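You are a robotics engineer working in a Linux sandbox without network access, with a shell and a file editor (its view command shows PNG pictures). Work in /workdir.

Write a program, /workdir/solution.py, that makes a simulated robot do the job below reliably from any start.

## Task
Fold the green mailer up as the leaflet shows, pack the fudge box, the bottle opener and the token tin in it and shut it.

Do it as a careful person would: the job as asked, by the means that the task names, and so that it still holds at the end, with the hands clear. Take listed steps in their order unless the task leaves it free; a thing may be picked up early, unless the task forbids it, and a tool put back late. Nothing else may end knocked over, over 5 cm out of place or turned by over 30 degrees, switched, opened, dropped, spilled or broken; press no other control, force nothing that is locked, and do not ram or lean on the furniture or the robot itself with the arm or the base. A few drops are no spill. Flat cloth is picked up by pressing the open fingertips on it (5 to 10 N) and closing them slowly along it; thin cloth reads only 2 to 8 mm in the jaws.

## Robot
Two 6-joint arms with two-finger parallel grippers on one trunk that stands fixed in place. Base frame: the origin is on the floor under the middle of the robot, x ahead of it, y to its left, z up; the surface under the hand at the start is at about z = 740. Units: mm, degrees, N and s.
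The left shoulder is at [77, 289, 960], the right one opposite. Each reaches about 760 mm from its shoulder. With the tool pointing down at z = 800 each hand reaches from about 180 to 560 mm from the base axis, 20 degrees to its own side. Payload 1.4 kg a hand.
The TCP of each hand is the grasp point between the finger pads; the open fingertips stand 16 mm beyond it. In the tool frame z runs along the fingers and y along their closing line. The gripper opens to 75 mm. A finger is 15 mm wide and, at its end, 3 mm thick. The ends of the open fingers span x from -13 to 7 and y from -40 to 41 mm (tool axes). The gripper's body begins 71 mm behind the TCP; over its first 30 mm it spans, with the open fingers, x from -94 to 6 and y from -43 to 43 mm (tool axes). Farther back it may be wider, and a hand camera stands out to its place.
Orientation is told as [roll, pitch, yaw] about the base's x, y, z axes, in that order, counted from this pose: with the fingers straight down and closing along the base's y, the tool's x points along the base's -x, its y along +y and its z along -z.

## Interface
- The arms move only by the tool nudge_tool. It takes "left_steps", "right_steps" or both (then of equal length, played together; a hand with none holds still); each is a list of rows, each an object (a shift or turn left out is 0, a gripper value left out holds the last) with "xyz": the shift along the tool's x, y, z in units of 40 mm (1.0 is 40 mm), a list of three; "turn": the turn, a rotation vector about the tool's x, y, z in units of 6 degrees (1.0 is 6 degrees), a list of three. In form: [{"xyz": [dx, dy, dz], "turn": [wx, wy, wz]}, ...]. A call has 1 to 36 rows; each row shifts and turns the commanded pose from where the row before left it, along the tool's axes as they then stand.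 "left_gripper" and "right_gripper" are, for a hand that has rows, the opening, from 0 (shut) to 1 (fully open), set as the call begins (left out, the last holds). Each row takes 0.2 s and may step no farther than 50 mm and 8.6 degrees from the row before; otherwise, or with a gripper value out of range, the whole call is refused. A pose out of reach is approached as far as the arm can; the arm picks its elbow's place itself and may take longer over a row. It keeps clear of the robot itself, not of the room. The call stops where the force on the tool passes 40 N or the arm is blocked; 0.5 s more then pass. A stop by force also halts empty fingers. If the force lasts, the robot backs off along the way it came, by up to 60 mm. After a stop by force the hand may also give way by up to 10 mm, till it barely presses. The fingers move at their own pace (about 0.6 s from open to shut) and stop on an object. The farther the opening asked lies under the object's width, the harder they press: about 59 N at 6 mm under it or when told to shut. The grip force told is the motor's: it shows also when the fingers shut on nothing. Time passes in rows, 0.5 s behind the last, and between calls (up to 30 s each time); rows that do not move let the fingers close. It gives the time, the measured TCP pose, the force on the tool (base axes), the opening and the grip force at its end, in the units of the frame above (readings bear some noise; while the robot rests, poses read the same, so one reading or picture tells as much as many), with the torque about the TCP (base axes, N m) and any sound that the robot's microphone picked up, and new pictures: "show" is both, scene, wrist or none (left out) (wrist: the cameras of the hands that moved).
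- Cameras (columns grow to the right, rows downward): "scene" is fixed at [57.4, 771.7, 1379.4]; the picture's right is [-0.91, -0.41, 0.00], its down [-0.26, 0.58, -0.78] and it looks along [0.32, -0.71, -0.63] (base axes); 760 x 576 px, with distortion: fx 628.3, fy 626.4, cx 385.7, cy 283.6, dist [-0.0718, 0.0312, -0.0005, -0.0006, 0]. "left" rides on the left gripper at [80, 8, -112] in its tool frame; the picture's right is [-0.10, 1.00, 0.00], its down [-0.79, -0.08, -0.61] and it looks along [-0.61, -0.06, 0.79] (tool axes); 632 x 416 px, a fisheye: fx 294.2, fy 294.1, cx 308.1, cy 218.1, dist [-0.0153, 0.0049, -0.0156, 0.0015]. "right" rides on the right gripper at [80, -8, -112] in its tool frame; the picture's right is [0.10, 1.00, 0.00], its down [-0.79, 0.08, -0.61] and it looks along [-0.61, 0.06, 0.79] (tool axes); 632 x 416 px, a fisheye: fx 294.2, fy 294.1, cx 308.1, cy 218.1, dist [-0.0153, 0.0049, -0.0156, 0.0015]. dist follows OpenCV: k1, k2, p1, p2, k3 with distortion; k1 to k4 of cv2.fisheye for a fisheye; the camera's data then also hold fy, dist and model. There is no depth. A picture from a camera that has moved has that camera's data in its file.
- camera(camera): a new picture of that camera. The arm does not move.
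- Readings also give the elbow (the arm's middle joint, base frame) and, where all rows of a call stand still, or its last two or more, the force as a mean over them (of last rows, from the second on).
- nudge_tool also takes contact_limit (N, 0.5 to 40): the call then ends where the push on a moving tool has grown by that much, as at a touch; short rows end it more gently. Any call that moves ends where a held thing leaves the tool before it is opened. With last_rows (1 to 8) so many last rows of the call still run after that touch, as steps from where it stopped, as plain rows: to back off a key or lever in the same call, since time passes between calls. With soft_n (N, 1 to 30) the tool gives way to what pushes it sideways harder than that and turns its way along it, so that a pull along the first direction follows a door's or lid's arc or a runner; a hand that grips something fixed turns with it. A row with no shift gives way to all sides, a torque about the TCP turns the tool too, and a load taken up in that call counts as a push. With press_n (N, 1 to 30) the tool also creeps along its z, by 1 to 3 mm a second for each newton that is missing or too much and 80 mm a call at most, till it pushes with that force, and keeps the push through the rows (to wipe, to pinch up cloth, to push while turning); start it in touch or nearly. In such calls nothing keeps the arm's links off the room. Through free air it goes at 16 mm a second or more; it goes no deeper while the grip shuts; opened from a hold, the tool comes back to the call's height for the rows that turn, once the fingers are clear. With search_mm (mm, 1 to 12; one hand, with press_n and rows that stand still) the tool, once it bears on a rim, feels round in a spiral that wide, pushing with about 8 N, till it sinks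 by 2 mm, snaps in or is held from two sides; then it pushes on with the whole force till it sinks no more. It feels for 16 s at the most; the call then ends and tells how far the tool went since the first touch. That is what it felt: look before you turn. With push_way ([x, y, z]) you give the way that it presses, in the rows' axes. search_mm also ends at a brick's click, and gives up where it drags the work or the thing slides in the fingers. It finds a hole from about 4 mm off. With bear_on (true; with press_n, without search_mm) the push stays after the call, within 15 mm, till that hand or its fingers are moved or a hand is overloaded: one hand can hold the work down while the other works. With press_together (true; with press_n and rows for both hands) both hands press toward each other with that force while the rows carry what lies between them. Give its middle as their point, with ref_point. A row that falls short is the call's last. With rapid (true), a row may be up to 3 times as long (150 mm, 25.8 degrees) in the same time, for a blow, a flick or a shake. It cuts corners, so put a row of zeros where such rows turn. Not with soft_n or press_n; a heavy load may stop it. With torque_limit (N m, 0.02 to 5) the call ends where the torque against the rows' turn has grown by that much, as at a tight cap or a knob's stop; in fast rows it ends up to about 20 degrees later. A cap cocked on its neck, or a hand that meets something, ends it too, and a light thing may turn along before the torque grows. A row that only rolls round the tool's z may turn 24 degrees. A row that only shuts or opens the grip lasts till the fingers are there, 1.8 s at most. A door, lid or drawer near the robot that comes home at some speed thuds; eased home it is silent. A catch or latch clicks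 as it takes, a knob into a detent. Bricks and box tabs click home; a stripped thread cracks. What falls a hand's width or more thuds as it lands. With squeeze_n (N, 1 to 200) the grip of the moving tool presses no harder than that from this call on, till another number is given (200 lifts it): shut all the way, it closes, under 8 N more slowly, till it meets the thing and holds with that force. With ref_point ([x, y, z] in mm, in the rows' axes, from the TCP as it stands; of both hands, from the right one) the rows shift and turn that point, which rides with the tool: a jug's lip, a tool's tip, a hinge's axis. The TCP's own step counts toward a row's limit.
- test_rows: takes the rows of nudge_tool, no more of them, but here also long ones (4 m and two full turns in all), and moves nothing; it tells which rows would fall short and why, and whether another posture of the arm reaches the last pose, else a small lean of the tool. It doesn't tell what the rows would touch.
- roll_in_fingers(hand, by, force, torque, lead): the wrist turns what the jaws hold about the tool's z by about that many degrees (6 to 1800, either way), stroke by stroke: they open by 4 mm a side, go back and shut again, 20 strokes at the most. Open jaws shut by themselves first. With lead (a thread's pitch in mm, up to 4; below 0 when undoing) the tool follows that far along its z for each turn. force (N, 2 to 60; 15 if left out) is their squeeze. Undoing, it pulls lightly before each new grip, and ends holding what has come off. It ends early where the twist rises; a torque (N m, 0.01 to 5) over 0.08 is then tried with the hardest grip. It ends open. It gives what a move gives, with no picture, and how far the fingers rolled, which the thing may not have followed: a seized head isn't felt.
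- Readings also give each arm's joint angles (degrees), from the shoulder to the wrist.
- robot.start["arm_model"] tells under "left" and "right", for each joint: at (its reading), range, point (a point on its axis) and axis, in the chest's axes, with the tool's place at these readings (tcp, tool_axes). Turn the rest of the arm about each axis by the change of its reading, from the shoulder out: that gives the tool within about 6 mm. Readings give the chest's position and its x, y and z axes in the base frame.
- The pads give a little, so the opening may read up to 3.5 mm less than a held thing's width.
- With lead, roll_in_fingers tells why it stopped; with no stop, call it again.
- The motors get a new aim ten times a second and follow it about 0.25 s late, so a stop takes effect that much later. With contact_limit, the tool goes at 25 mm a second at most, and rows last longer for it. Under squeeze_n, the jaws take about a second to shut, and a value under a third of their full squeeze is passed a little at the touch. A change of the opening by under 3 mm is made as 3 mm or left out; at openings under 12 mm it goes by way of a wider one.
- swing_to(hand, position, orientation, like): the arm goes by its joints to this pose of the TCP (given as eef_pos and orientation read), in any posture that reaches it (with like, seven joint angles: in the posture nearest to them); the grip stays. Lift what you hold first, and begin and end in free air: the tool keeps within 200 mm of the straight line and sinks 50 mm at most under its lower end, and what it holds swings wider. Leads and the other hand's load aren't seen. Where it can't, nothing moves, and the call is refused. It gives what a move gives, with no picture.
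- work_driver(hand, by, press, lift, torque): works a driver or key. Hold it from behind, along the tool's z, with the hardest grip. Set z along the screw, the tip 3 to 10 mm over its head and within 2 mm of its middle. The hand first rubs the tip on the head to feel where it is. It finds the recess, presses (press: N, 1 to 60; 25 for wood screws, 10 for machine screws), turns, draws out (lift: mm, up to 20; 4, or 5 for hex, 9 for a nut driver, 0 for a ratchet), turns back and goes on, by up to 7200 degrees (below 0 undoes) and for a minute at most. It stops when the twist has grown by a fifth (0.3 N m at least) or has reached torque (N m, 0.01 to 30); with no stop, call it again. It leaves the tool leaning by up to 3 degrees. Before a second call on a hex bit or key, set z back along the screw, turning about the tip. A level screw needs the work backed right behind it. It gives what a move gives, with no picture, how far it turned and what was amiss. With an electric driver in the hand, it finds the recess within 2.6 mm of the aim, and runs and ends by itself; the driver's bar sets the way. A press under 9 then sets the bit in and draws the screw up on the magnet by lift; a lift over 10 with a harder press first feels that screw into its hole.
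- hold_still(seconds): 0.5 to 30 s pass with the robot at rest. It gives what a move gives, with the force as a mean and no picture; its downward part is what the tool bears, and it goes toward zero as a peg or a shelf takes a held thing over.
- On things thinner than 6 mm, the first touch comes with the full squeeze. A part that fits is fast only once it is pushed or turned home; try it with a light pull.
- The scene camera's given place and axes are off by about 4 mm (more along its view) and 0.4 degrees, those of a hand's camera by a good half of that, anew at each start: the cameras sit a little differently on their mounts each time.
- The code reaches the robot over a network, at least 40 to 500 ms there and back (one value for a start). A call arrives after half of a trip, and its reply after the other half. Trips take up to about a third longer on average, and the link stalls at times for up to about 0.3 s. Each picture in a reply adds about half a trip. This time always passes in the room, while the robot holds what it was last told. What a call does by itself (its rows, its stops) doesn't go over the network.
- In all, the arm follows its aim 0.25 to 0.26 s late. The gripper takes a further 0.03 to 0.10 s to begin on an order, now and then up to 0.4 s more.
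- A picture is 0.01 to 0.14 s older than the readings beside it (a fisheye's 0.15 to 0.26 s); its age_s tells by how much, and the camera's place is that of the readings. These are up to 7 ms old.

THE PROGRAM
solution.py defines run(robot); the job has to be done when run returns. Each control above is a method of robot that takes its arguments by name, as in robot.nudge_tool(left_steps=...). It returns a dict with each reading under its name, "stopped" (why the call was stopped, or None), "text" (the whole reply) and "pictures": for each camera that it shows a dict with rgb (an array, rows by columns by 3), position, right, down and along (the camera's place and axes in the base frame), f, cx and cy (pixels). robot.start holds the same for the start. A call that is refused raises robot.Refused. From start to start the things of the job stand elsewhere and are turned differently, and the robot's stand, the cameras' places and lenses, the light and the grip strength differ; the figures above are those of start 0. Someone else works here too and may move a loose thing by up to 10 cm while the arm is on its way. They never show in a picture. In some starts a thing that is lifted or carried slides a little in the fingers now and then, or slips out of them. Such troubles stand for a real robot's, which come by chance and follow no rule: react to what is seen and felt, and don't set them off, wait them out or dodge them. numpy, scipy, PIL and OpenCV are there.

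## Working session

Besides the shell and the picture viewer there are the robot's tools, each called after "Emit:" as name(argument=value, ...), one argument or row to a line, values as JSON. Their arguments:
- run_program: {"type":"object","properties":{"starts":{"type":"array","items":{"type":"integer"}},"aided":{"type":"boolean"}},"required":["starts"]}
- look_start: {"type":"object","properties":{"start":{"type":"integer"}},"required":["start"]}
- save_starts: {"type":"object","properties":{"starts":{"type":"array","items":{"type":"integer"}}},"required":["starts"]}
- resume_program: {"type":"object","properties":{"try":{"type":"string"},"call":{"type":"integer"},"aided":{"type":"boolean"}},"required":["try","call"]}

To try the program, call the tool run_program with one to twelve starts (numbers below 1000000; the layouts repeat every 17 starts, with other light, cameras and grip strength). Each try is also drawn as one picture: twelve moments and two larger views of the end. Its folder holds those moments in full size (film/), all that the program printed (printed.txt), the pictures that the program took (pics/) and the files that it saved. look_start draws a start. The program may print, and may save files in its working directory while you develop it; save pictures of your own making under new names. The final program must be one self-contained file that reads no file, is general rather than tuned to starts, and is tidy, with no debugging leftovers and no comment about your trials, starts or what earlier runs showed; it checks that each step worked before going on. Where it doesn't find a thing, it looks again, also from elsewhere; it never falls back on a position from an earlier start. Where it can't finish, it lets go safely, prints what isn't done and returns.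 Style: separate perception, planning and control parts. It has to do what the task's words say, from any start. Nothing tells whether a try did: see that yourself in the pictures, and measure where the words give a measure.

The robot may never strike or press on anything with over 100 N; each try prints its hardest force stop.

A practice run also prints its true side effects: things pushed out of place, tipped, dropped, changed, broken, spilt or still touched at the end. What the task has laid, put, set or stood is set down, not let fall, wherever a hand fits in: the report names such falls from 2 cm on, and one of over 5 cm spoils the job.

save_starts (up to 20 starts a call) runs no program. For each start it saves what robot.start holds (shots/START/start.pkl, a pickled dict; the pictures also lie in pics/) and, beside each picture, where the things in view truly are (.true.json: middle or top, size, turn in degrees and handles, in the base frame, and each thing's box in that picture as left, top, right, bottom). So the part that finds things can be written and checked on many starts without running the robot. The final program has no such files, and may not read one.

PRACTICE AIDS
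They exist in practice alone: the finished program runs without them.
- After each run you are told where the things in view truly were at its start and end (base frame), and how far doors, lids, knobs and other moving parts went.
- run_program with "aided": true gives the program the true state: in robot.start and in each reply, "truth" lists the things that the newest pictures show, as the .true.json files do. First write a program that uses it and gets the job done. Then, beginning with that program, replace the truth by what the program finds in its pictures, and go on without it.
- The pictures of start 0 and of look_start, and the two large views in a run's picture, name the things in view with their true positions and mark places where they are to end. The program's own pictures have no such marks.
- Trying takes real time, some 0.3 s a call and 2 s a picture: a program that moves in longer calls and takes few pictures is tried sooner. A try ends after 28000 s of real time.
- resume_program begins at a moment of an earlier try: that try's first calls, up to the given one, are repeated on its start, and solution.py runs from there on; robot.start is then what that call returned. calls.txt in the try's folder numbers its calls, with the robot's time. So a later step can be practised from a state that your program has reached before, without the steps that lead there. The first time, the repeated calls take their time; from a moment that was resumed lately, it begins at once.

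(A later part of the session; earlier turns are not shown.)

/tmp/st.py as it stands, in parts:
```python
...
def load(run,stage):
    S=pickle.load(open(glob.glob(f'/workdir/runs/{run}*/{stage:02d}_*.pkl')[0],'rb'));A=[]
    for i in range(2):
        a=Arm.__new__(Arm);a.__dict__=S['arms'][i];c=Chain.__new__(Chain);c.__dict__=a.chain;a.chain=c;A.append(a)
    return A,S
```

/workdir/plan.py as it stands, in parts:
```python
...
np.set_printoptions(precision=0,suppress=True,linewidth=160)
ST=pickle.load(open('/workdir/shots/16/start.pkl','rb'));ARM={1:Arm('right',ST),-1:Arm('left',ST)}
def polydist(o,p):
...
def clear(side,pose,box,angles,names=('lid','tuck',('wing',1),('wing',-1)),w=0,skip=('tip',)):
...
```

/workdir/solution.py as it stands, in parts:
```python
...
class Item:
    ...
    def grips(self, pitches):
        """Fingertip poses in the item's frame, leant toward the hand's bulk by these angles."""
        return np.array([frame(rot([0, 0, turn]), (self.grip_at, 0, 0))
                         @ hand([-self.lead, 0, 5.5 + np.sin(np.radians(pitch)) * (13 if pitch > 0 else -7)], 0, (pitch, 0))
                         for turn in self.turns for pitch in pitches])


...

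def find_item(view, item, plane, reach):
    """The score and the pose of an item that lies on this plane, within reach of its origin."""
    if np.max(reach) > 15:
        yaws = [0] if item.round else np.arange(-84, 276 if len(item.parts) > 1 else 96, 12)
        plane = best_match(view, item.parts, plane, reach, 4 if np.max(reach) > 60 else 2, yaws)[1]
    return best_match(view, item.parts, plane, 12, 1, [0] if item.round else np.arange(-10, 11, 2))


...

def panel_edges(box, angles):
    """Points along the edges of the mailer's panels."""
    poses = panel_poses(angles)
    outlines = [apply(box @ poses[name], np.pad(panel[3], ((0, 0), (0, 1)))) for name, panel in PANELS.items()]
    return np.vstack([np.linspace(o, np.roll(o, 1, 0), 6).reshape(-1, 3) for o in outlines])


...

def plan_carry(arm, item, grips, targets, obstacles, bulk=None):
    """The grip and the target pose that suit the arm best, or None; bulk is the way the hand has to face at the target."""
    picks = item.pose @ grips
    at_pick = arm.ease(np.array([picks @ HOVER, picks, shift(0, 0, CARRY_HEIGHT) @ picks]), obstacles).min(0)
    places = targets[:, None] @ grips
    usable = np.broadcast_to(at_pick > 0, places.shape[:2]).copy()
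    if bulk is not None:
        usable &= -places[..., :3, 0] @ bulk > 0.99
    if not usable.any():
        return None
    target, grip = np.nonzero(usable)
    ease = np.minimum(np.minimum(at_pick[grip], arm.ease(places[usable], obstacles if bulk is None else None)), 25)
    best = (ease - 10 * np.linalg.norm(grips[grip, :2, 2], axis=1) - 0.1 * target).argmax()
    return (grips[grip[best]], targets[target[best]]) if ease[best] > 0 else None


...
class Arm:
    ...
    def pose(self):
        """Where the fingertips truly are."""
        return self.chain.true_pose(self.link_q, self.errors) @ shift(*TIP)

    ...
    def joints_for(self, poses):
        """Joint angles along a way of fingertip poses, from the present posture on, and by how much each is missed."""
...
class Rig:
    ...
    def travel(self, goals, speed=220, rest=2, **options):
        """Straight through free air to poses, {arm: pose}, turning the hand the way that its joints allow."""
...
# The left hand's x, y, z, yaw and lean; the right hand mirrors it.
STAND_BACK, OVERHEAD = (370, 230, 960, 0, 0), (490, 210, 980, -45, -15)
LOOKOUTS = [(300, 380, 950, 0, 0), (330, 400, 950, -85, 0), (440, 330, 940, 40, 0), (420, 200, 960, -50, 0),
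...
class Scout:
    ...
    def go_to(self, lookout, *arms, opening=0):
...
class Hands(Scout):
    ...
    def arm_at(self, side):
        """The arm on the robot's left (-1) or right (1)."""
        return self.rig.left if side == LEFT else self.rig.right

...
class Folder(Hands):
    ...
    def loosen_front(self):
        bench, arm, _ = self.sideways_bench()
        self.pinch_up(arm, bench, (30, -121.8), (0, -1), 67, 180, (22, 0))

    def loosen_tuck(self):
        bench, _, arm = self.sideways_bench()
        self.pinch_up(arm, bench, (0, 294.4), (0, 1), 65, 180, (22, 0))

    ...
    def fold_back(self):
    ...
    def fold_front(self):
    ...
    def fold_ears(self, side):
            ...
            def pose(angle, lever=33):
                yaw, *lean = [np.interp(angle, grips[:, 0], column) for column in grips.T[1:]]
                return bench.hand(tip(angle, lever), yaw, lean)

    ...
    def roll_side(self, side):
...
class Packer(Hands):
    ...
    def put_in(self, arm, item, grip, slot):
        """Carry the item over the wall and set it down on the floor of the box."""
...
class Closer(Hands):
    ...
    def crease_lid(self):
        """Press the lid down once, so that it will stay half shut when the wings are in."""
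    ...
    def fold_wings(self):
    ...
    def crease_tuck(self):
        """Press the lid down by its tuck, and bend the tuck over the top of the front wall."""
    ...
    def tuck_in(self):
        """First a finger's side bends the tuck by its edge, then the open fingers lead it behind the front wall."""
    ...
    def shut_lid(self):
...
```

View /workdir/x/inside.png

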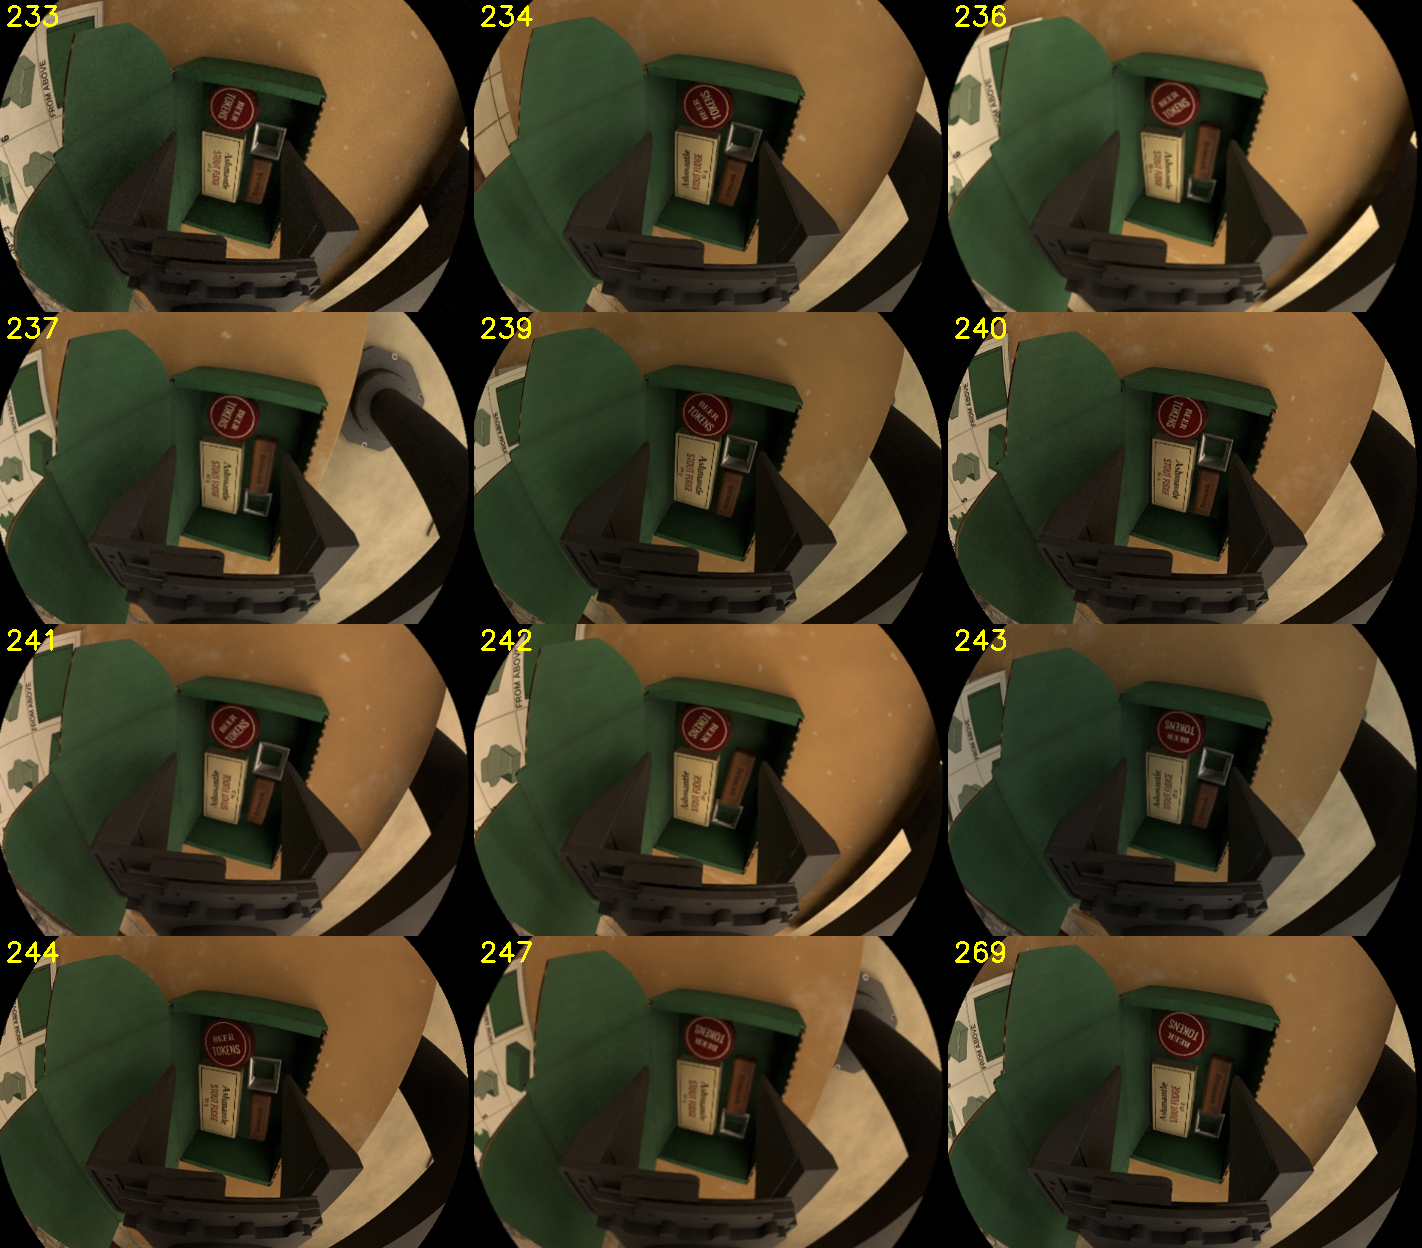

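```bash
cd /workdir; cat dry.py; cat dryall; cat src/m_close.py
```

```text
"""kinematic stand-in: checks syntax, reach and row limits of solution.py"""
import sys;sys.stderr=sys.stdout
import sys,os,pickle,runpy,numpy as np
D='/tmp/dry'+sys.argv[1];os.makedirs(D,exist_ok=True);os.chdir(D)
G=runpy.run_path('/workdir/solution.py');g=G['run'].__globals__
from scipy.spatial.transform import Rotation
p0=np.array([[-3,0,5,12],[-25,0,-35,25],[-43,25,-85,30],[-43,-25,-85,30],[-70,0,-85,28],[-43,0,-130,32],[85,8,-118,25],[30,0,-118,20],[-43,0,-166,35]],float)
RAD=np.r_[p0[:,3],35,30,35,36,45,45];NM=['tip','fing','bodyA','bodyB','bodyC','motor','cam','boom','j5','j5m','j5n','j4','fore1','fore2','fore3']
def sph(a,q):
    P,pts,ax=a.chain.links(q);c=g['apply'](P,p0[:,:3]*[1,1 if a.name=='left' else -1,1])
    j4,el=pts[3],pts[2];w=c[8];out=ax[4]*np.sign(ax[4]@(pts[4]-w))
    return np.vstack([c,w+65*out,j4+50*out,j4,j4+.2*(el-j4),j4+.45*(el-j4),j4+.7*(el-j4)])
WARN=[]
sys.path.insert(0,'/workdir');from hull import hull,ball
def polydist(o,p):
    a=o[None];b=np.roll(o,-1,0)[None];p=p[:,None];t=np.clip(((p-a)*(b-a)).sum(-1)/((b-a)**2).sum(-1),0,1)
    d=np.linalg.norm(p-a-t[...,None]*(b-a),axis=-1).min(1)
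    c=((a[...,1]>p[...,1])!=(b[...,1]>p[...,1]))&(p[...,0]<(b[...,0]-a[...,0])*(p[...,1]-a[...,1])/(b[...,1]-a[...,1]+1e-9)+a[...,0])
    return np.where(c.sum(1)%2,0,d)
import traceback
def where():
    F=[f for f in traceback.extract_stack() if 'solution' in f.filename][1:];c=lambda f:f.line.replace("self.","").replace("rig.","")
    F=[f for f in F if f.name not in("go_to","move","send","sweep","press","grip","travel","nudge_tool","settle","steer","drive","come_down","lift")]
    return F[-1].name+':'+c(F[-1])[:48]
class Robot:
    class Refused(Exception): pass
    def __init__(s,n):
        s.start=pickle.load(open(f'/workdir/shots/{n}/start.pkl','rb'));s.r=dict(s.start);s.n=0
        s.a={h:g['Arm'](h,s.start) for h in('left','right')}
    def sync(s,rig):
        for a in rig.arms: s.a[a.name].aim=a.aim;s.a[a.name].q=a.q
    def nudge_tool(s,**k):
        s.n+=1;T={};Q={'left':[],'right':[]}
        for h,a in s.a.items():
            rows=k.get(h+'_steps',[]);assert len(rows)<=36;T[h]=[] if rows else [sph(a,a.q)]
            for row in rows:
                d=np.array(row.get('xyz',[0,0,0]))*40;w=np.array(row.get('turn',[0,0,0]))*6
                assert np.linalg.norm(d)<=50 and np.linalg.norm(w)<=8.6,(d,w)
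                a.aim=a.aim@g['frame'](g['rot'](w),d);q=a.chain.solve(a.aim,a.q)[0];f=g['FRICTION_LAG'];a.q=np.clip(a.q,q-f,q+f);T[h].append(sph(a,a.q));Q[h].append(a.q)
            P=a.chain.read_pose(a.q);s.r[h+'_eef_pos']=P[:3,3];s.r[h+'_orientation']=Rotation.from_matrix(P[:3,:3]@g['DOWN']).as_euler('xyz',degrees=True)
            s.r[h+'_joint angles']=np.insert(a.q,2,0)
            if h+'_gripper' in k:
                s.r[h+'_gripper_width']=75*k[h+'_gripper'];f=sys._getframe()
                while f and f.f_code.co_name!='take_up': f=f.f_back
                if f and k[h+'_gripper']==0: s.r[h+'_gripper_width']=f.f_locals['item'].grip_width
                if 'grip_card' in [x.name for x in traceback.extract_stack()]: s.r[h+'_gripper_width']=2.5
                if 'lock_tabs' in [x.name for x in traceback.extract_stack()] and k[h+'_gripper']==0: s.r[h+'_gripper_width']=9
                s.r['heard']='click'
        d=np.linalg.norm(np.array(T['left'])[:,:,None]-np.array(T['right'])[:,None],axis=-1)-RAD[:,None]-RAD
        if d.min()<22: i=np.unravel_index(d.argmin(),d.shape);WARN.append(f"{where()}: {d.min():.0f} {NM[i[1]]}-{NM[i[2]]}")
        for h in T:
            c=np.array(T[h])[...,:3];d=np.linalg.norm(np.maximum(0,np.maximum(c-[163,440,855],[-200,-440,815]-c)),axis=-1)-RAD
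            if d.min()<22: WARN.append(f"{where()}: stand {d.min():.0f} {h} {NM[d.min(0).argmin()]}")
            J=g.get('JOB')
            if J and J.table and Q[h]:
                c=np.array(T[h])[...,:3];d=(LAY['table']['far']-c[...,0])*.87+(c[...,2]-740)*.5-RAD;d[np.abs(c[...,1]-50)>300]=99
                if d.min()<15: WARN.append(f"{where()}: leaflet {d.min():.0f} {h} {NM[d.min(0).argmin()]}")
            if J and J.angles['back']>5 and Q[h]:
                a=s.a[h];H=hull(s.r[h+'_gripper_width'],1 if h=='left' else -1);PP=g['panel_poses'](J.angles)
                err=J.rig.left.errors if h=='left' else J.rig.right.errors
                qs=np.array(Q[h]);qs=np.vstack([qs,(qs[1:]+qs[:-1])/2]);TP=a.chain.true_pose(qs,err);best={}
                C={k:np.einsum('nij,pj->npi',TP[:,:3,:3],v)+TP[:,None,:3,3] for k,v in H.items()}
                off=TP[:,:3,3]-a.chain.read_pose(qs)[:,:3,3];S=np.array([sph(a,q) for q in qs])+off[:,None]
                for i in range(9,14): C[NM[i]]=S[:,i,None]+ball((0,0,0),RAD[i])
                for n in J.__dict__.get('avoid',('lid','tuck',('wing',1),('wing',-1))):
                    for kk,c in C.items():
                        if kk=='tip': continue
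                        L=g['apply'](np.linalg.inv(J.box@PP[n]),c.reshape(-1,3));L=L[np.abs(L[:,2])<15]
                        if len(L):
                            d=np.hypot(L[:,2]-1.3,polydist(np.array(g['PANELS'][n][3]),L[:,:2])).min()
                            if d<10 and d<best.get(n,(99,))[0]: best[n]=(d,kk)
                if best: WARN.append(f"{where()}: {h} "+' '.join(f'{n}:{k}={d:.0f}' for n,(d,k) in best.items()))
                z=min((c[...,2].min()-740,k) for k,c in C.items() if k!='tip')
                if z[0]<4: WARN.append(f"{where()}: {h} table {z[1]}={z[0]:.0f}")
        s.r['t']+=.7+.2*max(len(k.get(h+'_steps',[])) for h in s.a);return dict(s.r)
    def camera(s,camera):
        import cv2
        a=s.a[camera];pic=dict(s.start['pictures'][camera]);v=g['View'](pic);v.pose=a.chain.true_pose(a.q,g['ERROR_MEAN'])@a.mount;J=g['JOB'];ap=g['apply']
        im=np.empty(v.rgb.shape,np.uint8);im[:]=(120,103,90)
        def poly(P,o,z,c):
            p=g['outline_points'](o,8);cv2.fillPoly(im,[np.int32(v.project(ap(P,np.c_[p,np.full(len(p),z)]))[0]*8)],c,cv2.LINE_8,3)
        t=LAY['table'];poly(g['flat_pose'](0,0,0),[(t['near'],t['right']),(t['far'],t['right']),(t['far'],t['left']),(t['near'],t['left'])],0,(150,100,55))
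        M=J.box if J.table else g['flat_pose'](*LAY['green mailer'])
        for k,P in g['panel_poses'](J.angles).items(): poly(M@P,g['PANELS'][k][3],2.6,(50,68,42))
        for it in J.items:
            P=g['flat_pose'](*LAY[it.name]) if it.pose is None else it.pose
            for part in it.parts:
                for z in np.linspace(part.bottom,part.top,5): poly(P,part.outlines[0],z,{3:(190,152,99),4:(100,52,26),5:(90,30,22),6:(120,103,90)}[part.colours[0]])
        pic['rgb']=im;s.r['t']+=.5;return dict(s.r,pictures={camera:pic})
    def swing_to(s,hand,position,orientation):
        s.a[hand].aim=g['frame'](Rotation.from_euler('xyz',orientation,degrees=True).as_matrix()@g['DOWN'],position);return s.nudge_tool(**{hand+'_steps':[{}]})
    def hold_still(s,seconds): s.r['t']+=seconds;return dict(s.r)
    def test_rows(s,**k): return dict(s.r,text='ok')
r=Robot(int(sys.argv[1]) if len(sys.argv)>1 else 16)
LAY=pickle.load(open('/workdir/layouts.pkl','rb'))[int(sys.argv[1])]
if 'JOB' not in g:
    _i=g['Job'].__init__;_m=g['Scout'].measure
    def init(s,rig): _i(s,rig);g['JOB']=s;r.sync(rig)
    def meas(s,views,changes,most=.25):
        box,angles=s.box,dict(s.angles);s.angles.update(changes);ok=_m(s,views,changes,most);s.box,s.angles=box,{**angles,**changes};return ok
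    g['Job'].__init__=init;g['Scout'].measure=meas
g['DRY']=True;g['STIFFNESS']*=1000
g['run'](r);print('dry ok',r.n,'calls',round(r.r['t']),'s')
W={}
for w in dict.fromkeys(WARN): k,v=w.split(': ',1) if w.count(': ')==1 else w.rsplit(': ',1);W.setdefault(k,[]).append(v)
for k,v in W.items(): 'turn_square:move({arm: blend' in k or print(k,'=>',' | '.join(v)[:130])
#!/bin/bash
export OMP_NUM_THREADS=1
printf "%s\n" "$@" | xargs -P2 -I{} sh -c 'python3 dry.py {} > /tmp/d{}.txt 2>&1'
for n in "$@"; do echo "## $n $(grep -E '^(aside|TROUBLE)' /tmp/dry$n/log.txt | sed 's/aside //;s/\.0//g;s/True//;s/False/DRAG/;s/ box//;s/bottle //;s/token //' | tr '\n' ';' | cut -c1-260) turns $(( $(grep -c '^spot \[' /tmp/dry$n/log.txt) / 2 ))"; grep -v "^done" /tmp/d$n.txt | cut -c1-170 | awk -v f=/tmp/seen$$ 'BEGIN{while((getline l<f)>0)s[l]=1} {k=$0; gsub(/[-0-9]+/,"",k); if(!(k in s)||$0~/stand|leaflet|fail|: -?[0-9]+ [a-z0-9]+-/){print; print k>>f}}'; done


# ======================================================================
# Control: shutting the lid
# ======================================================================

CLOSING_POSE = flat_pose(430, 0, -90)
BEHIND_BOX, BESIDE_BOX = hand([-10, 65, 42], 192, (48, 14)), hand([165, 75, 70], 170, (45, -5))


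class Closer(Hands):
    """Folds the wings and the tuck, and leads them into the box."""

    def crease_lid(self):
        """Press the lid down once, so that it will stay half shut when the wings are in."""
        rig, arm, bench = self.rig, self.arm_at(RIGHT), Bench(self.box)

        def pose(lid, along, lean):
            panel = "tuck" if along > 115 else "lid"
            return bench.hand(on_panel(panel, {"back": 89, "lid": lid, "tuck": 21}, [15, 122 + along, -4]), 22, lean)

        # lid angle, how far along the lid the fingertip is, lean; a long lever keeps the box from sliding
        stages = [(-12, 160, (50, -3)), (10, 159, (43, 0)), (30, 157, (34, 0)), (48, 152, (26, -3)), (60, 128, (20, -6)),
                  (74, 102, (15, -10)), (88, 95, (15, -10))]
        start = shift(*bench.vector([0, 14, 0])) @ pose(*stages[0])
        rig.travel({arm: shift(*bench.vector([110, -10, 25])) @ start}, grips={arm: 0})
        rig.move({arm: [shift(*bench.vector([30, 0, 25])) @ start, start]})
        for stage in stages:
            rig.move({arm: pose(*stage)}, push={arm: -max(0, stage[0] / 25) * UP}, speed=80)
            note("creasing", arm, bench)
        self.dwell()
        rig.move({arm: bench.hand([25, -31, 150], 22, (20, -10))}, speed=60)
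        rig.move({arm: bench.hand([140, -40, 190], 60, (25, -25))})

    def fold_wings(self):
        rig, wing = self.rig, ("wing", 1)
        benches = {self.arm_at(side): Bench(self.box, side) for side in (LEFT, RIGHT)}
        leans = {rig.left: 34, rig.right: 29}

        def hold(arm, lid, angle):
            on_wing = inv(panel_poses({"back": 90})[wing]) @ hand([122, 59, 136], 180, (leans[arm], 0))
            return benches[arm].place(panel_poses({"back": 89, "lid": lid, wing: angle})[wing] @ on_wing)

        def go(stages, down=0, **options):
            rig.move({arm: [hold(arm, *stage) for stage in stages] for arm in benches},
                     push={arm: -down * UP for arm in benches}, **options)
            note("wing", rig.left, benches[rig.left]), note("wing", rig.right, benches[rig.right])

        rig.travel({arm: hold(arm, 48, 0) @ shift(15, 0, -70) for arm in benches}, grips={arm: 70 for arm in benches})
        go([(48, 0)], speed=80, rest=2)
        self.grip_card(*benches)
        self.box = CLOSING_POSE
        benches = {self.arm_at(side): Bench(self.box, side) for side in (LEFT, RIGHT)}
        go([(40, 0)], 1, speed=60)
        go([(13, 0)], 3, speed=100)
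        go([(13, a) for a in np.linspace(0, 50, 4)], 3, speed=120)
        go([(13, a) for a in np.linspace(50, 95, 4)], 3, speed=120, rest=2)
        go([(25, 95)], 2, speed=100)
        go([(43, 92)], 1, speed=90, rest=2)
        rig.move({arm: arm.goal @ shift(0, 0, -36) for arm in benches}, grips={arm: 16 for arm in benches}, wait=3, speed=60)
        note("let go", rig.left, benches[rig.left]), note("let go", rig.right, benches[rig.right])
        rig.move({arm: [shift(*b.vector([40, 0, 0])) @ arm.goal, b.hand([185, -50, 150], 90, (20, -45))]
                  for arm, b in benches.items()})

    def back_box(self, start, offset):
        """The right hand goes behind the back wall; the left one goes to its start by way of an offset from it."""
        rig, bench = self.rig, Bench(self.box)
        stand, near = bench.place(BEHIND_BOX), shift(*bench.vector(offset)) @ start
        rig.travel({rig.right: bench.place(BESIDE_BOX), rig.left: shift(*bench.vector([-60, -10, 35])) @ near},
                   grips=dict.fromkeys(rig.arms, 0), rest=0)
        rig.move({rig.right: [shift(*bench.vector([x, 12, 0])) @ stand for x in (90, 0)],
                  rig.left: [shift(*bench.vector(offset)) @ near, near]}, rest=2)
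        rig.settle(rig.left)
        rig.move({rig.right: stand, rig.left: start}, speed=40)
        note("at start", rig.left, bench)

    def leave_box(self, offsets):
        """Both hands draw back from the box, the left one by way of three offsets."""
        rig, bench = self.rig, Bench(self.box)
        away = [rig.right.goal, shift(*bench.vector([0, 12, 0])) @ rig.right.goal, bench.place(BESIDE_BOX)]
        rig.move({rig.left: [shift(*bench.vector(offset)) @ rig.left.goal for offset in offsets], rig.right: away}, speed=100)

    def push_tuck(self, hold, width, stages):
        """Push through stages of (two numbers for the pose, force back, force down) while the box is backed."""
        rig, bench = self.rig, Bench(self.box)
        forces = np.array([[0, back, -down] for *_, back, down in stages])
        self.steer({rig.left: bench.place([hold(*stage[:2]) for stage in stages]), rig.right: [rig.right.goal] * len(stages)},
                   {rig.left: bench.vector(forces), rig.right: bench.vector(forces * [0, -1, 0])}, {rig.left: width})

    def crease_tuck(self):
        """Press the lid down by its tuck, and bend the tuck over the top of the front wall."""
        def by_tip(lid, tuck):
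            return hand(on_tuck(lid, tuck, 46, -3), 0, (-27, -15))

        lid, tuck = self.angles["lid"], self.angles["tuck"]
        self.back_box(Bench(self.box).place(by_tip(lid, tuck)), [0, -8, 12])
        down = [(angle, tuck + 4, 0, 1) for angle in np.linspace(lid, 88, 4)[1:]]
        over = [(89, 22, 1, 2.7), (88, 36, 2.2, 3.3), (87, 49, 3.8, 3.6), (86, 58, 5.5, 3.8), (86, 60, 6, 4)]
        self.push_tuck(by_tip, 0, down + over)
        self.dwell()
        self.leave_box([[0, -22, 14], [0, -48, 50], [-50, -50, 110]])

    def tuck_in(self):
        """First a finger's side bends the tuck by its edge, then the open fingers lead it behind the front wall."""
        rig, worker = self.rig, self.rig.left

        def by_edge(lid, tuck):
            return hand(on_tuck(lid, tuck, 58, 1.3), 0, (-27, np.interp(tuck, [30, 95], [-17, -9]))) @ shift(0, -8.5, 19)

        def astride(lid, tuck):
            return hand(on_tuck(lid, tuck, 42, -1), 0, (-18, np.interp(lid + tuck, [140, 170], [-40, -30]))) @ shift(0, 24, 0)

        def on_lid(lid, lean):
            return hand(on_panel("lid", {"back": 89, "lid": lid}, [0, 197, -1]), 0, (-18, -lean)) @ shift(0, -29, 0)

        bench, lid, tuck = Bench(self.box), self.angles["lid"], self.angles["tuck"]
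        self.back_box(bench.place(by_edge(lid, tuck)), [0, -12, 0])
        bend = [(np.interp(angle, [tuck, 85, 95], [lid, 48, 47]), angle, 7, np.interp(angle, [45, 95], [0, 2.3]))
                for angle in np.linspace(tuck, 95, 7)[1:]]
        self.push_tuck(by_edge, 0, bend)
        self.dwell()
        rig.move({worker: bench.place([by_edge(48, angle) for angle in (85, 70, 55)] + [shift(0, -25, 8) @ by_edge(48, 50)]),
                  rig.right: [rig.right.goal] * 4}, speed=80)
        note("released", worker, bench)
        rig.move({worker: bench.place(shift(0, -75, 5) @ astride(45, 15))}, rest=0)
        rig.move({worker: bench.place(astride(45, 15))}, grips={worker: 48}, rest=2)
        self.angles.update(lid=47, tuck=54)
        if self.measure([rig.look(worker)], {"lid": 47, "tuck": 54}) and self.angles["tuck"] < 34:
            return self.leave_box([[0, -10, 10], [0, -20, 30], [-50, -20, 50]])
        bench, lid, tuck = Bench(self.box), self.angles["lid"], np.clip(self.angles["tuck"], 48, 60)
        rig.move({worker: bench.place(astride(lid, tuck - 16)), rig.right: bench.place(BEHIND_BOX)}, rest=2)
        rig.settle(worker)
        rig.move({worker: bench.place(astride(lid, tuck))}, speed=40)
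        note("at face", worker, bench)
        self.push_tuck(astride, 48, [(lid + 1, tuck + 12, 3.3, 2.6), (50, 82, 4, 2.6), (51, 95, 4.5, 2.6), (52, 108, 5, 2.6),
                                     (55, 114, 5, 3), (62, 114, 4.5, 3.4), (67, 111, 3.7, 3.8)])
        self.push_tuck(on_lid, 58, [(70, 22, 0, 4), (73, 12, 0, 4), (78, 4, 0, 5), (84, -2, 0, 6), (90, -5, 0, 8)])
        self.leave_box([[0, 0, 10], [0, 0, 50], [0, 0, 110]])

    def shut_lid(self):
        rig, worker, bench = self.rig, self.arm_at(LEFT), Bench(self.box)
        grip = 0, (-12, -4)
        rig.move({worker: bench.hand([0, -32, 110], *grip)}, grips={worker: 0})
        for z, force in ((85, 2), (72, 5), (64, 9)):
            rig.move({worker: bench.hand([0, -32, z], *grip)}, push={worker: -force * UP}, speed=40)
            note("shutting", worker, bench)
        if bench.tip(worker)[2] < 70:
            self.pressed.add("lid")
        self.dwell()
        self.lift(worker, by=100)
```

```bash
cd /workdir; cat > x/reach.py <<'E'
"""max IK miss per stage for displaced box poses"""
import sys,pickle,runpy,itertools,numpy as np
G=runpy.run_path('/workdir/solution.py');g=G['run'].__globals__
start=pickle.load(open('/workdir/shots/16/start.pkl','rb'))
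class R:
    class Refused(Exception): pass
    def hold_still(s,seconds): return {}
R.start=start
Arm,Rig,Job=g['Arm'],g['Rig'],g['Job'];MISS=[]
_jf=Arm.plan
def plan(s,poses,forces):
    q,miss=s.joints_for(poses);lim=np.minimum(q-s.chain.limits[:,0],s.chain.limits[:,1]-q).min(0)
    MISS.append((miss.max(),lim.min(),s.name[0]+str(lim.argmin()+1),sys._getframe(2).f_code.co_name,sys._getframe(3).f_code.co_name));s.goal_q=q[-1];s.push=forces[-1];return q
Arm.plan=plan
def send(s,aims,grips=None,**o):
    for a,q in aims.items(): a.q=a.aim_q=a.goal_q
    for a,w in (grips or {}).items(): a.width=w if w else 9
    s.clicks+=1
Rig.send=send;Rig.take=lambda s,r:None;Rig.look=lambda s,a:None;Rig.settle=lambda s,*a,**k:None
Job.grip_card=lambda s,*a,**k:None;Job.measure=lambda s,*a:False;Job.take_up=lambda s,*a:True;Job.search=lambda s,i:None
g['find_item']=lambda v,i,p,r:(0,p)
def put(j,i):
    it=j.items[i];it.pose=g['flat_pose'](400,400*(1 if i==0 else -1),0);j.items[-1].pose=g['flat_pose'](400,-400,0)
    arm=j.arm_at(it.side);slots=g['flat_pose'](it.slot[0]*j.items[-1].side,it.slot[1],it.turns,g['BOARD']);ob=g['panel_edges'](j.box,j.angles)
    for yaw in range(0,360,30):
        it.pose=g['flat_pose'](400,400*(1 if i==0 else -1),yaw)
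        p=g['plan_carry'](arm,it,it.grips([0]),j.box@slots,ob,-it.side*j.box[:3,0])
        if p is not None: break
    else: MISS.append((99,0,'','noplan',''));return
    j.rig.travel({arm:it.pose@p[0]@g['HOVER']});j.put_in(arm,it,p[0],g['inv'](j.box)@p[1])
S={'front':(0,lambda j:j.loosen_front()),'tuck':(0,lambda j:j.loosen_tuck()),'backw':(0,lambda j:j.fold_back()),'frontw':(0,lambda j:j.fold_front()),
 'earsL':(1,lambda j:j.fold_ears(-1)),'earsR':(1,lambda j:j.fold_ears(1)),'rollR':(1,lambda j:j.roll_side(1)),'rollL':(1,lambda j:j.roll_side(-1)),
 'p0':(1,lambda j:put(j,0)),'p1':(1,lambda j:put(j,1)),'p2':(1,lambda j:put(j,2)),'lid':(1,lambda j:j.crease_lid()),'wings':(1,lambda j:j.fold_wings()),
 'ctuck':(2,lambda j:(j.angles.update(lid=39,tuck=4),j.crease_tuck())),'tuckin':(2,lambda j:(j.angles.update(lid=70,tuck=30),j.tuck_in())),'shut':(2,lambda j:j.shut_lid())}
for name in sys.argv[1:]:
    kind,f=S[name];print('==',name)
    for x in ((350,370,390,410,430,450,465) if kind==0 else (385,400,415,430,440,450,460,470)):
        row=[]
        for y,dy in ((0,0),(25,0),(-25,0),(0,7),(0,-7)):
            j=Job(Rig(R()));j.box=g['flat_pose'](x,y,(0 if kind==0 else -90)+dy);j.go_to(g['STAND_BACK']);MISS.clear()
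            try: f(j)
            except g['Trouble'] as e: MISS.append((98,0,'',str(e)[:12],''))
            m=max(MISS);l=min(MISS,key=lambda m:m[1]);row.append(f"{m[0]:4.0f}/{l[1]:3.0f} {l[2]}"+(f" {m[3][:6]}" if m[0]>1 else ' '*7))
        print(x,' | '.join(row),flush=True)
E
export OMP_NUM_THREADS=1; nproc; (timeout 550 python3 x/reach.py earsL earsR rollR rollL front tuck backw frontw > /tmp/r1.txt 2>&1 &); timeout 550 python3 x/reach.py p0 p1 p2 lid wings ctuck tuckin shut > /tmp/r2.txt 2>&1; sleep 20; cat /tmp/r1.txt /tmp/r2.txt
```

```text
1
== earsL
385    0/ 12 l3        |    0/ 12 l3        |    0/ 12 l3        |    0/  4 l3        |    0/ 13 l4       
400    0/ 13 l4        |    0/ 13 l4        |    0/ 13 l4        |    0/  7 l3        |    1/  2 l3       
415    0/ 13 l4        |    0/ 13 l4        |    0/ 13 l4        |    0/ 11 l3        |   13/  2 l3 sweep
430    0/ 13 l4        |    0/ 13 l4        |    0/ 13 l4        |    0/ 13 l4        |   15/  2 l3 sweep
440   81/  2 l3 sweep |    1/  2 l3        |    0/  3 l3        |    0/ 13 l4        |   26/  2 l3 sweep
450    5/ 12 l3 sweep |   10/  2 l3 sweep |    2/  8 l3 sweep |    0/ 13 l4        |   36/  2 l3 steer
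460   15/  9 l4 sweep |   13/  2 l3 sweep |   13/  2 l3 sweep |    0/ 13 l4        |   34/  2 l3 sweep
470   20/ 12 l3 sweep |   13/  2 l3 sweep |   16/  2 l3 sweep |    0/ 13 l4        |   32/  2 l3 sweep
== earsR
385    0/ 12 r3        |    0/ 12 r3        |    0/ 12 r3        |    0/ 13 r4        |    0/  4 r3       
400    0/ 13 r4        |    0/ 13 r4        |    0/ 13 r4        |    1/  2 r3        |    0/  7 r3       
415    0/ 13 r4        |    0/ 13 r4        |    0/ 13 r4        |   13/  2 r3 sweep |    0/ 11 r3       
430    0/ 13 r4        |    0/ 13 r4        |    0/ 13 r4        |   15/  2 r3 sweep |    0/ 13 r4       
440   82/  2 r3 sweep |    0/ 12 r3        |    1/  2 r3        |   27/  2 r3 sweep |    0/ 13 r4       
450    5/ 12 r3 sweep |    2/  8 r3 sweep |   10/  2 r3 sweep |   32/  2 r3 sweep |    0/ 13 r4       
460   15/  9 r4 sweep |   13/  2 r3 sweep |   17/  2 r3 sweep |   34/  2 r3 sweep |    0/ 13 r4       
470   20/ 12 r3 sweep |   16/  2 r3 sweep |   17/  2 r3 sweep |  107/  2 r3 steer |    0/ 13 r4       
== rollR
385    0/ 19 r4        |    0/ 19 r4        |    0/ 21 r4        |    0/ 19 r4        |    0/ 19 r4       
400    0/ 19 r4        |    0/ 19 r4        |    0/ 21 r4        |    0/ 19 r4        |    0/ 19 r4       
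415    0/ 19 r4        |    0/ 19 r4        |    0/ 21 r4        |    0/ 19 r4        |    0/ 19 r4       
430    0/ 19 r4        |    0/ 17 r4        |    0/ 21 r4        |    0/ 19 r4        |    0/ 19 r4       
440    0/ 19 r4        |    0/ 17 r4        |    0/ 19 r4        |    0/ 18 r4        |    0/ 19 r4       
450    0/ 18 r4        |    0/ 17 r4        |    0/ 19 r4        |    0/ 18 r4        |    0/ 19 r4       
460    0/ 18 r4        |    0/ 17 r4        |    0/ 18 r4        |    0/ 18 r4        |    0/ 19 r4       
470    0/ 18 r4        |    0/ 17 r4        |    0/ 18 r4        |    0/ 16 r4        |    0/ 18 r4       
== rollL
385    0/ 19 l4        |    0/ 21 l4        |    0/ 19 l4        |    0/ 19 l4        |    0/ 19 l4       
400    0/ 19 l4        |    0/ 21 l4        |    0/ 19 l4        |    0/ 19 l4        |    0/ 19 l4       
415    0/ 19 l4        |    0/ 21 l4        |    0/ 19 l4        |    0/ 19 l4        |    0/ 19 l4       
430    0/ 19 l4        |    0/ 21 l4        |    0/ 17 l4        |    0/ 19 l4        |    0/ 19 l4       
440    0/ 19 l4        |    0/ 19 l4        |    0/ 17 l4        |    0/ 19 l4        |    0/ 18 l4       
450    0/ 18 l4        |    0/ 19 l4        |    0/ 17 l4        |    0/ 19 l4        |    0/ 18 l4       
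460    0/ 18 l4        |    0/ 18 l4        |    0/ 17 l4        |    0/ 19 l4        |    0/ 18 l4       
470    0/ 18 l4        |    0/ 18 l4        |    0/ 17 l4        |    0/ 18 l4        |    0/ 16 l4       
== front
350    0/  5 r4        |    1/  2 r4        |    0/ 10 r4        |    0/  9 r4        |    0/  2 r4       
370    0/  8 r4        |    0/  3 r4        |    0/ 13 r4        |    0/ 13 r4        |    0/  4 r4       
390    0/ 13 r4        |    0/  8 r4        |    0/ 17 r4        |    0/ 17 r4        |    0/  7 r4       
410    0/ 18 r4        |    0/ 14 r4        |    0/ 18 r4        |    0/ 18 r4        |    0/ 12 r4       
430    0/ 18 r4        |    0/ 17 r4        |    0/ 18 r4        |    0/ 18 r4        |    0/ 14 r4       
450    0/ 18 r4        |    0/ 16 r4        |    0/ 18 r4        |    0/ 18 r4        |    0/ 13 r4       
465    0/ 18 r4        |    0/ 14 r4        |    0/ 18 r4        |    0/ 17 r4        |    0/ 11 r4       
== tuck
350    0/ 17 l4        |    0/ 17 l4        |    0/ 18 l4        |    0/ 17 l4        |    0/ 16 l4       
370    0/ 18 l4        |    0/ 17 l4        |    0/ 18 l4        |    0/ 18 l4        |    0/ 17 l4       
390    0/ 18 l4        |    0/ 18 l4        |    0/ 19 l4        |    0/ 19 l4        |    0/ 18 l4       
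410    0/ 19 l4        |    0/ 19 l4        |    0/ 19 l4        |    0/ 21 l4        |    0/ 19 l4       
430    0/ 19 l4        |    0/ 19 l4        |    0/ 19 l4        |    0/ 20 l4        |    0/ 19 l4       
450    0/ 19 l4        |    0/ 19 l4        |    0/ 19 l4        |    0/ 20 l4        |    0/ 18 l4       
465    0/ 19 l4        |    0/ 18 l4        |    0/ 19 l4        |    0/ 19 l4        |    0/ 17 l4       
== backw
350    0/ 17 l4        |    0/ 11 l4        |    0/ 18 l4        |    0/ 18 r4        |    0/  6 l4       
370    0/ 17 l4        |    0/ 11 l4        |    0/ 18 l4        |    0/ 18 r4        |    0/  5 l4       
390    0/ 18 l4        |    0/ 11 l4        |    0/ 18 l4        |    0/ 19 r4        |    0/  5 l4       
410    0/ 18 l4        |    0/ 12 l4        |    0/ 19 l4        |    0/ 19 r4        |    0/  2 l4       
430    0/ 18 l4        |    0/ 11 l4        |    0/ 19 l4        |    0/ 19 r4        |    1/  2 l4       
450    0/ 14 l4        |    0/  8 l4        |    0/ 18 l4        |    0/ 19 r4        |    2/  2 l4 come_d
465    0/ 12 l4        |    0/  6 l4        |    0/ 18 l4        |    0/ 19 r4        |   42/  2 l4 come_d
== frontw
350    0/ 17 r4        |    0/ 18 r4        |    0/ 17 r4        |    0/ 17 r4        |    0/ 18 r4       
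370    0/ 18 r4        |    0/ 19 r4        |    0/ 18 r4        |    0/ 17 r4        |    0/ 18 l4       
390    0/ 18 r4        |    0/ 19 r4        |    0/ 18 r4        |    0/ 18 r4        |    0/ 18 l4       
410    0/ 19 r4        |    0/ 20 r4        |    0/ 19 r4        |    0/ 18 r4        |    0/ 19 l4       
430    0/ 19 r4        |    0/ 20 r4        |    0/ 19 r4        |    0/ 18 r4        |    0/ 19 l4       
450    0/ 19 r4        |    0/ 20 r4        |    0/ 19 r4        |    0/ 18 r4        |    0/ 18 l4       
465    0/ 18 r4        |    0/ 20 r4        |    0/ 18 r4        |    0/ 18 r4        |    0/ 18 l4       
== p0
385    0/ 16 l4        |    0/ 16 l4        |    0/ 16 l4        |    0/ 16 l4        |    0/ 16 l4       
400    0/ 16 l4        |    0/ 16 l4        |    0/ 16 l4        |    0/ 16 l4        |    0/ 16 l4       
415    0/ 16 l4        |    0/ 16 l4        |    0/ 16 l4        |    0/ 16 l4        |    0/ 16 l4       
430    0/ 16 l4        |    0/ 16 l4        |    0/ 16 l4        |    0/ 16 l4        |    0/ 16 l4       
440    0/ 16 l4        |    0/ 16 l4        |    0/ 16 l4        |    0/ 16 l4        |    0/ 16 l4       
450    0/ 16 l4        |    0/ 16 l4        |    0/ 16 l4        |    0/ 16 l4        |    0/ 16 l4       
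460    0/ 16 l4        |    0/ 16 l4        |   99/  0  noplan |    0/ 16 l4        |    0/ 16 l4       
470    0/ 16 l4        |    0/ 16 l4        |   99/  0  noplan |    0/ 16 l4        |    0/ 16 l4       
== p1
385    0/ 16 r4        |    0/ 16 r4        |    0/ 16 r4        |    0/ 16 r4        |    0/ 16 r4       
400    0/ 16 r4        |    0/ 15 r4        |    0/ 16 r4        |    0/ 16 r4        |    0/ 16 r4       
415    0/ 16 r4        |    0/ 11 r4        |    0/ 16 r4        |    0/ 16 r4        |    0/ 16 r4       
430    0/ 14 r4        |    0/  6 r4        |    0/ 16 r4        |    0/ 16 r4        |    0/ 12 r4       
440    0/ 12 r4        |    8/  2 r4 put_in |    0/ 16 r4        |    0/ 14 r4        |    0/  9 r4       
450    0/  8 r4        |    2/  2 r4 put_in |    0/ 15 r4        |    0/ 12 r4        |    0/  3 r4       
460    0/  3 r4        |   99/  0  noplan |    0/ 13 r4        |    0/  8 r4        |    1/  2 r4 put_in
470    6/  2 r4 put_in |   99/  0  noplan |    0/  9 r4        |    0/  2 r4        |   21/  2 r4 put_in
== p2
385    0/ 16 r4        |    0/ 16 r4        |    0/ 16 r4        |    0/ 16 r4        |    0/ 16 r4       
400    0/ 16 r4        |    0/ 16 r4        |    0/ 16 r4        |    0/ 16 r4        |    0/ 16 r4       
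415    0/ 16 r4        |    0/ 16 r4        |    0/ 16 r4        |    0/ 16 r4        |    0/ 16 r4       
430    0/ 16 r4        |    0/ 14 r4        |    0/ 16 r4        |    0/ 16 r4        |    0/ 16 r4       
440    0/ 16 r4        |    0/ 14 r4        |    0/ 16 r4        |    0/ 16 r4        |    0/ 16 r4       
450    0/ 14 r4        |    0/ 14 r4        |    0/ 16 r4        |    0/ 14 r4        |    0/ 14 r4       
460    0/ 14 r4        |    0/ 14 r4        |    0/ 16 r4        |    0/ 14 r4        |    0/ 14 r4       
470    0/ 14 r4        |    0/  8 r6        |    0/ 14 r4        |    0/ 14 r4        |    0/ 14 r4       
== lid
385    0/  9 r4        |    0/ 10 r4        |    0/  8 r4        |    0/  5 r4        |    0/  4 r6       
400    0/  9 r4        |    0/ 10 r4        |    0/  7 r4        |    0/  3 r4        |    0/  6 r6       
415    0/  8 r4        |    0/ 10 r4        |    0/  6 r4        |    2/  2 r4 travel |    0/  7 r6       
430    0/  8 r4        |    0/  9 r4        |    0/  5 r4        |   17/  2 r4 travel |    0/  9 r6       
440    0/  7 r4        |    0/  9 r4        |    0/  4 r4        |   24/  2 r4 travel |    0/  9 r6       
450    0/  6 r4        |    0/  8 r4        |    0/  2 r4        |   20/  2 r4 travel |    0/ 10 r4       
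460    0/  4 r4        |    0/  7 r4        |    0/  2 r4        |   29/  2 r3 travel |    0/ 10 r4       
470    0/  2 r4        |    0/  6 r4        |   13/  2 r4 travel |   39/  2 r3 travel |    0/ 10 r4       
== wings
385    0/ 12 l3        |    0/ 11 l3        |    0/ 12 r3        |    0/  8 l3        |    0/ 11 r3       
400    0/ 13 l3        |    0/ 13 l3        |    0/ 13 l3        |    0/ 10 l3        |    0/ 13 l3       
415    0/ 13 l3        |    0/ 13 l3        |    0/ 13 l3        |    0/ 13 l3        |    0/ 13 l3       
430    0/ 13 l3        |    0/ 13 l3        |    0/ 13 l3        |    0/ 13 l3        |    0/ 13 l3       
440    0/ 13 l3        |    0/ 13 l3        |    0/ 13 l3        |    0/ 13 l3        |    0/ 13 l3       
450    0/ 13 l3        |    0/ 13 l3        |    0/ 13 l3        |    0/ 13 l3        |    0/ 13 l3       
460    0/ 13 l3        |    0/ 13 l3        |    0/ 13 l3        |    0/ 13 l3        |    0/ 13 l3       
470    0/ 13 l3        |    0/ 13 l3        |    0/ 13 l3        |    0/ 13 l3        |    0/ 13 l3       
== ctuck
385    0/ 14 l4        |    0/ 14 l4        |    0/ 14 l4        |    0/ 14 r4        |    0/ 13 l4       
400    0/ 13 l4        |    0/ 13 l4        |    0/ 13 l4        |    0/ 14 r4        |    0/ 13 l4       
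415    0/ 13 l4        |    0/ 13 l4        |    0/ 13 l4        |    0/ 13 r4        |    0/ 13 l4       
430    0/ 13 l4        |    0/ 13 l4        |    0/ 13 l4        |    0/  2 r4        |    0/ 13 l4       
440    0/ 13 l4        |    0/ 13 l4        |    0/ 13 l4        |   11/  2 r4 back_b |    0/ 12 l4       
450    0/ 13 l4        |    1/ 12 r3        |    0/ 13 l4        |   14/  2 r3 back_b |    0/ 12 l4       
460    1/ 10 r4        |    5/ 11 r4 back_b |    0/  9 r4        |   18/  2 r3 back_b |    0/ 12 l4       
470   11/  2 r3 back_b |   14/  2 r3 back_b |    4/  2 r4 back_b |   20/  2 r4 back_b |    0/ 12 l4       
== tuckin
385    0/ 15 r4        |    0/ 15 r4        |    0/ 14 r4        |    0/ 14 r4        |    0/ 15 r4       
400    0/ 15 r4        |    0/ 15 r4        |    0/ 14 r4        |    0/ 14 r4        |    0/ 15 r4       
415    0/ 14 r4        |    0/ 15 r4        |    0/ 14 r4        |    0/ 13 r4        |    0/ 15 r4       
430    0/ 14 r4        |    0/ 15 r4        |    0/ 14 r4        |    0/  2 r4        |    0/ 14 l4       
440    0/ 14 r4        |    0/ 14 r4        |    0/ 12 l4        |   11/  2 r4 back_b |    0/ 12 l4       
450    0/ 13 l4        |    1/ 12 r3        |    0/ 10 l4        |   14/  2 r3 back_b |    0/ 10 l4       
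460    1/ 10 r4        |    5/ 11 r4 back_b |    0/  6 l4        |   34/  2 r3 leave_ |    0/  7 l4       
470   11/  2 r3 back_b |   14/  2 r3 back_b |    4/  2 l4 back_b |   20/  2 r4 back_b |    0/  4 l4       
== shut
385    0/ 13 l4        |    0/ 13 l4        |    0/ 13 l4        |    0/ 13 l4        |    0/ 13 l4       
400    0/ 13 l4        |    0/ 13 l4        |    0/ 13 l4        |    0/ 13 l4        |    0/ 13 l4       
415    0/ 13 l4        |    0/ 13 l4        |    0/ 13 l4        |    0/ 13 l4        |    0/ 13 l4       
430    0/ 13 l4        |    0/ 13 l4        |    0/ 13 l4        |    0/ 13 l4        |    0/ 13 l4       
440    0/ 13 l4        |    0/ 13 l4        |    0/ 13 l4        |    0/ 13 l4        |    0/ 12 l4       
450    0/ 13 l4        |    0/ 13 l4        |    0/ 13 l4        |    0/ 13 l4        |    0/ 12 l4       
460    0/ 13 l4        |    0/ 13 l4        |    0/ 12 l4        |    0/ 13 l4        |    0/ 12 l4       
470    0/ 12 l4        |    0/ 12 l4        |    0/ 12 l4        |    0/ 13 l4        |    0/ 12 l4       
```

```bash
cd /workdir && cmp solution.py solution_069.py && echo same && wc solution.py && ls && python3 -c "import ast;ast.parse(open('solution.py').read())" && grep -n "open(\|pickle\|truth\|savez\|imwrite\|start [0-9]\|trial\|earlier run" solution.py
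```

```text
same
  2011  12691 104935 solution.py
cam.py
cling.py
col0.py
col1.py
col2.py
col3.py
col4.py
dry.py
dryall
ed.py
ev.py
fit0.pkl
fit0.py
fit1.py
fit2.py
fit3.py
fit4.py
hull.py
last
layouts.pkl
lg
lg2
lib0.py
mk
mont.py
mv.py
pics
plan.py
retries.py
runs
sg
share.py
shots
solution.py
solution_058.py
solution_063.py
solution_066.py
solution_069.py
src
src_047
src_048
src_050
src_051
src_052
src_054
src_056
src_058
src_063
src_066
src_069
start0
t1.py
t2.py
t3.py
t4.py
tidy.py
tl.py
top.py
vis.py
x
```

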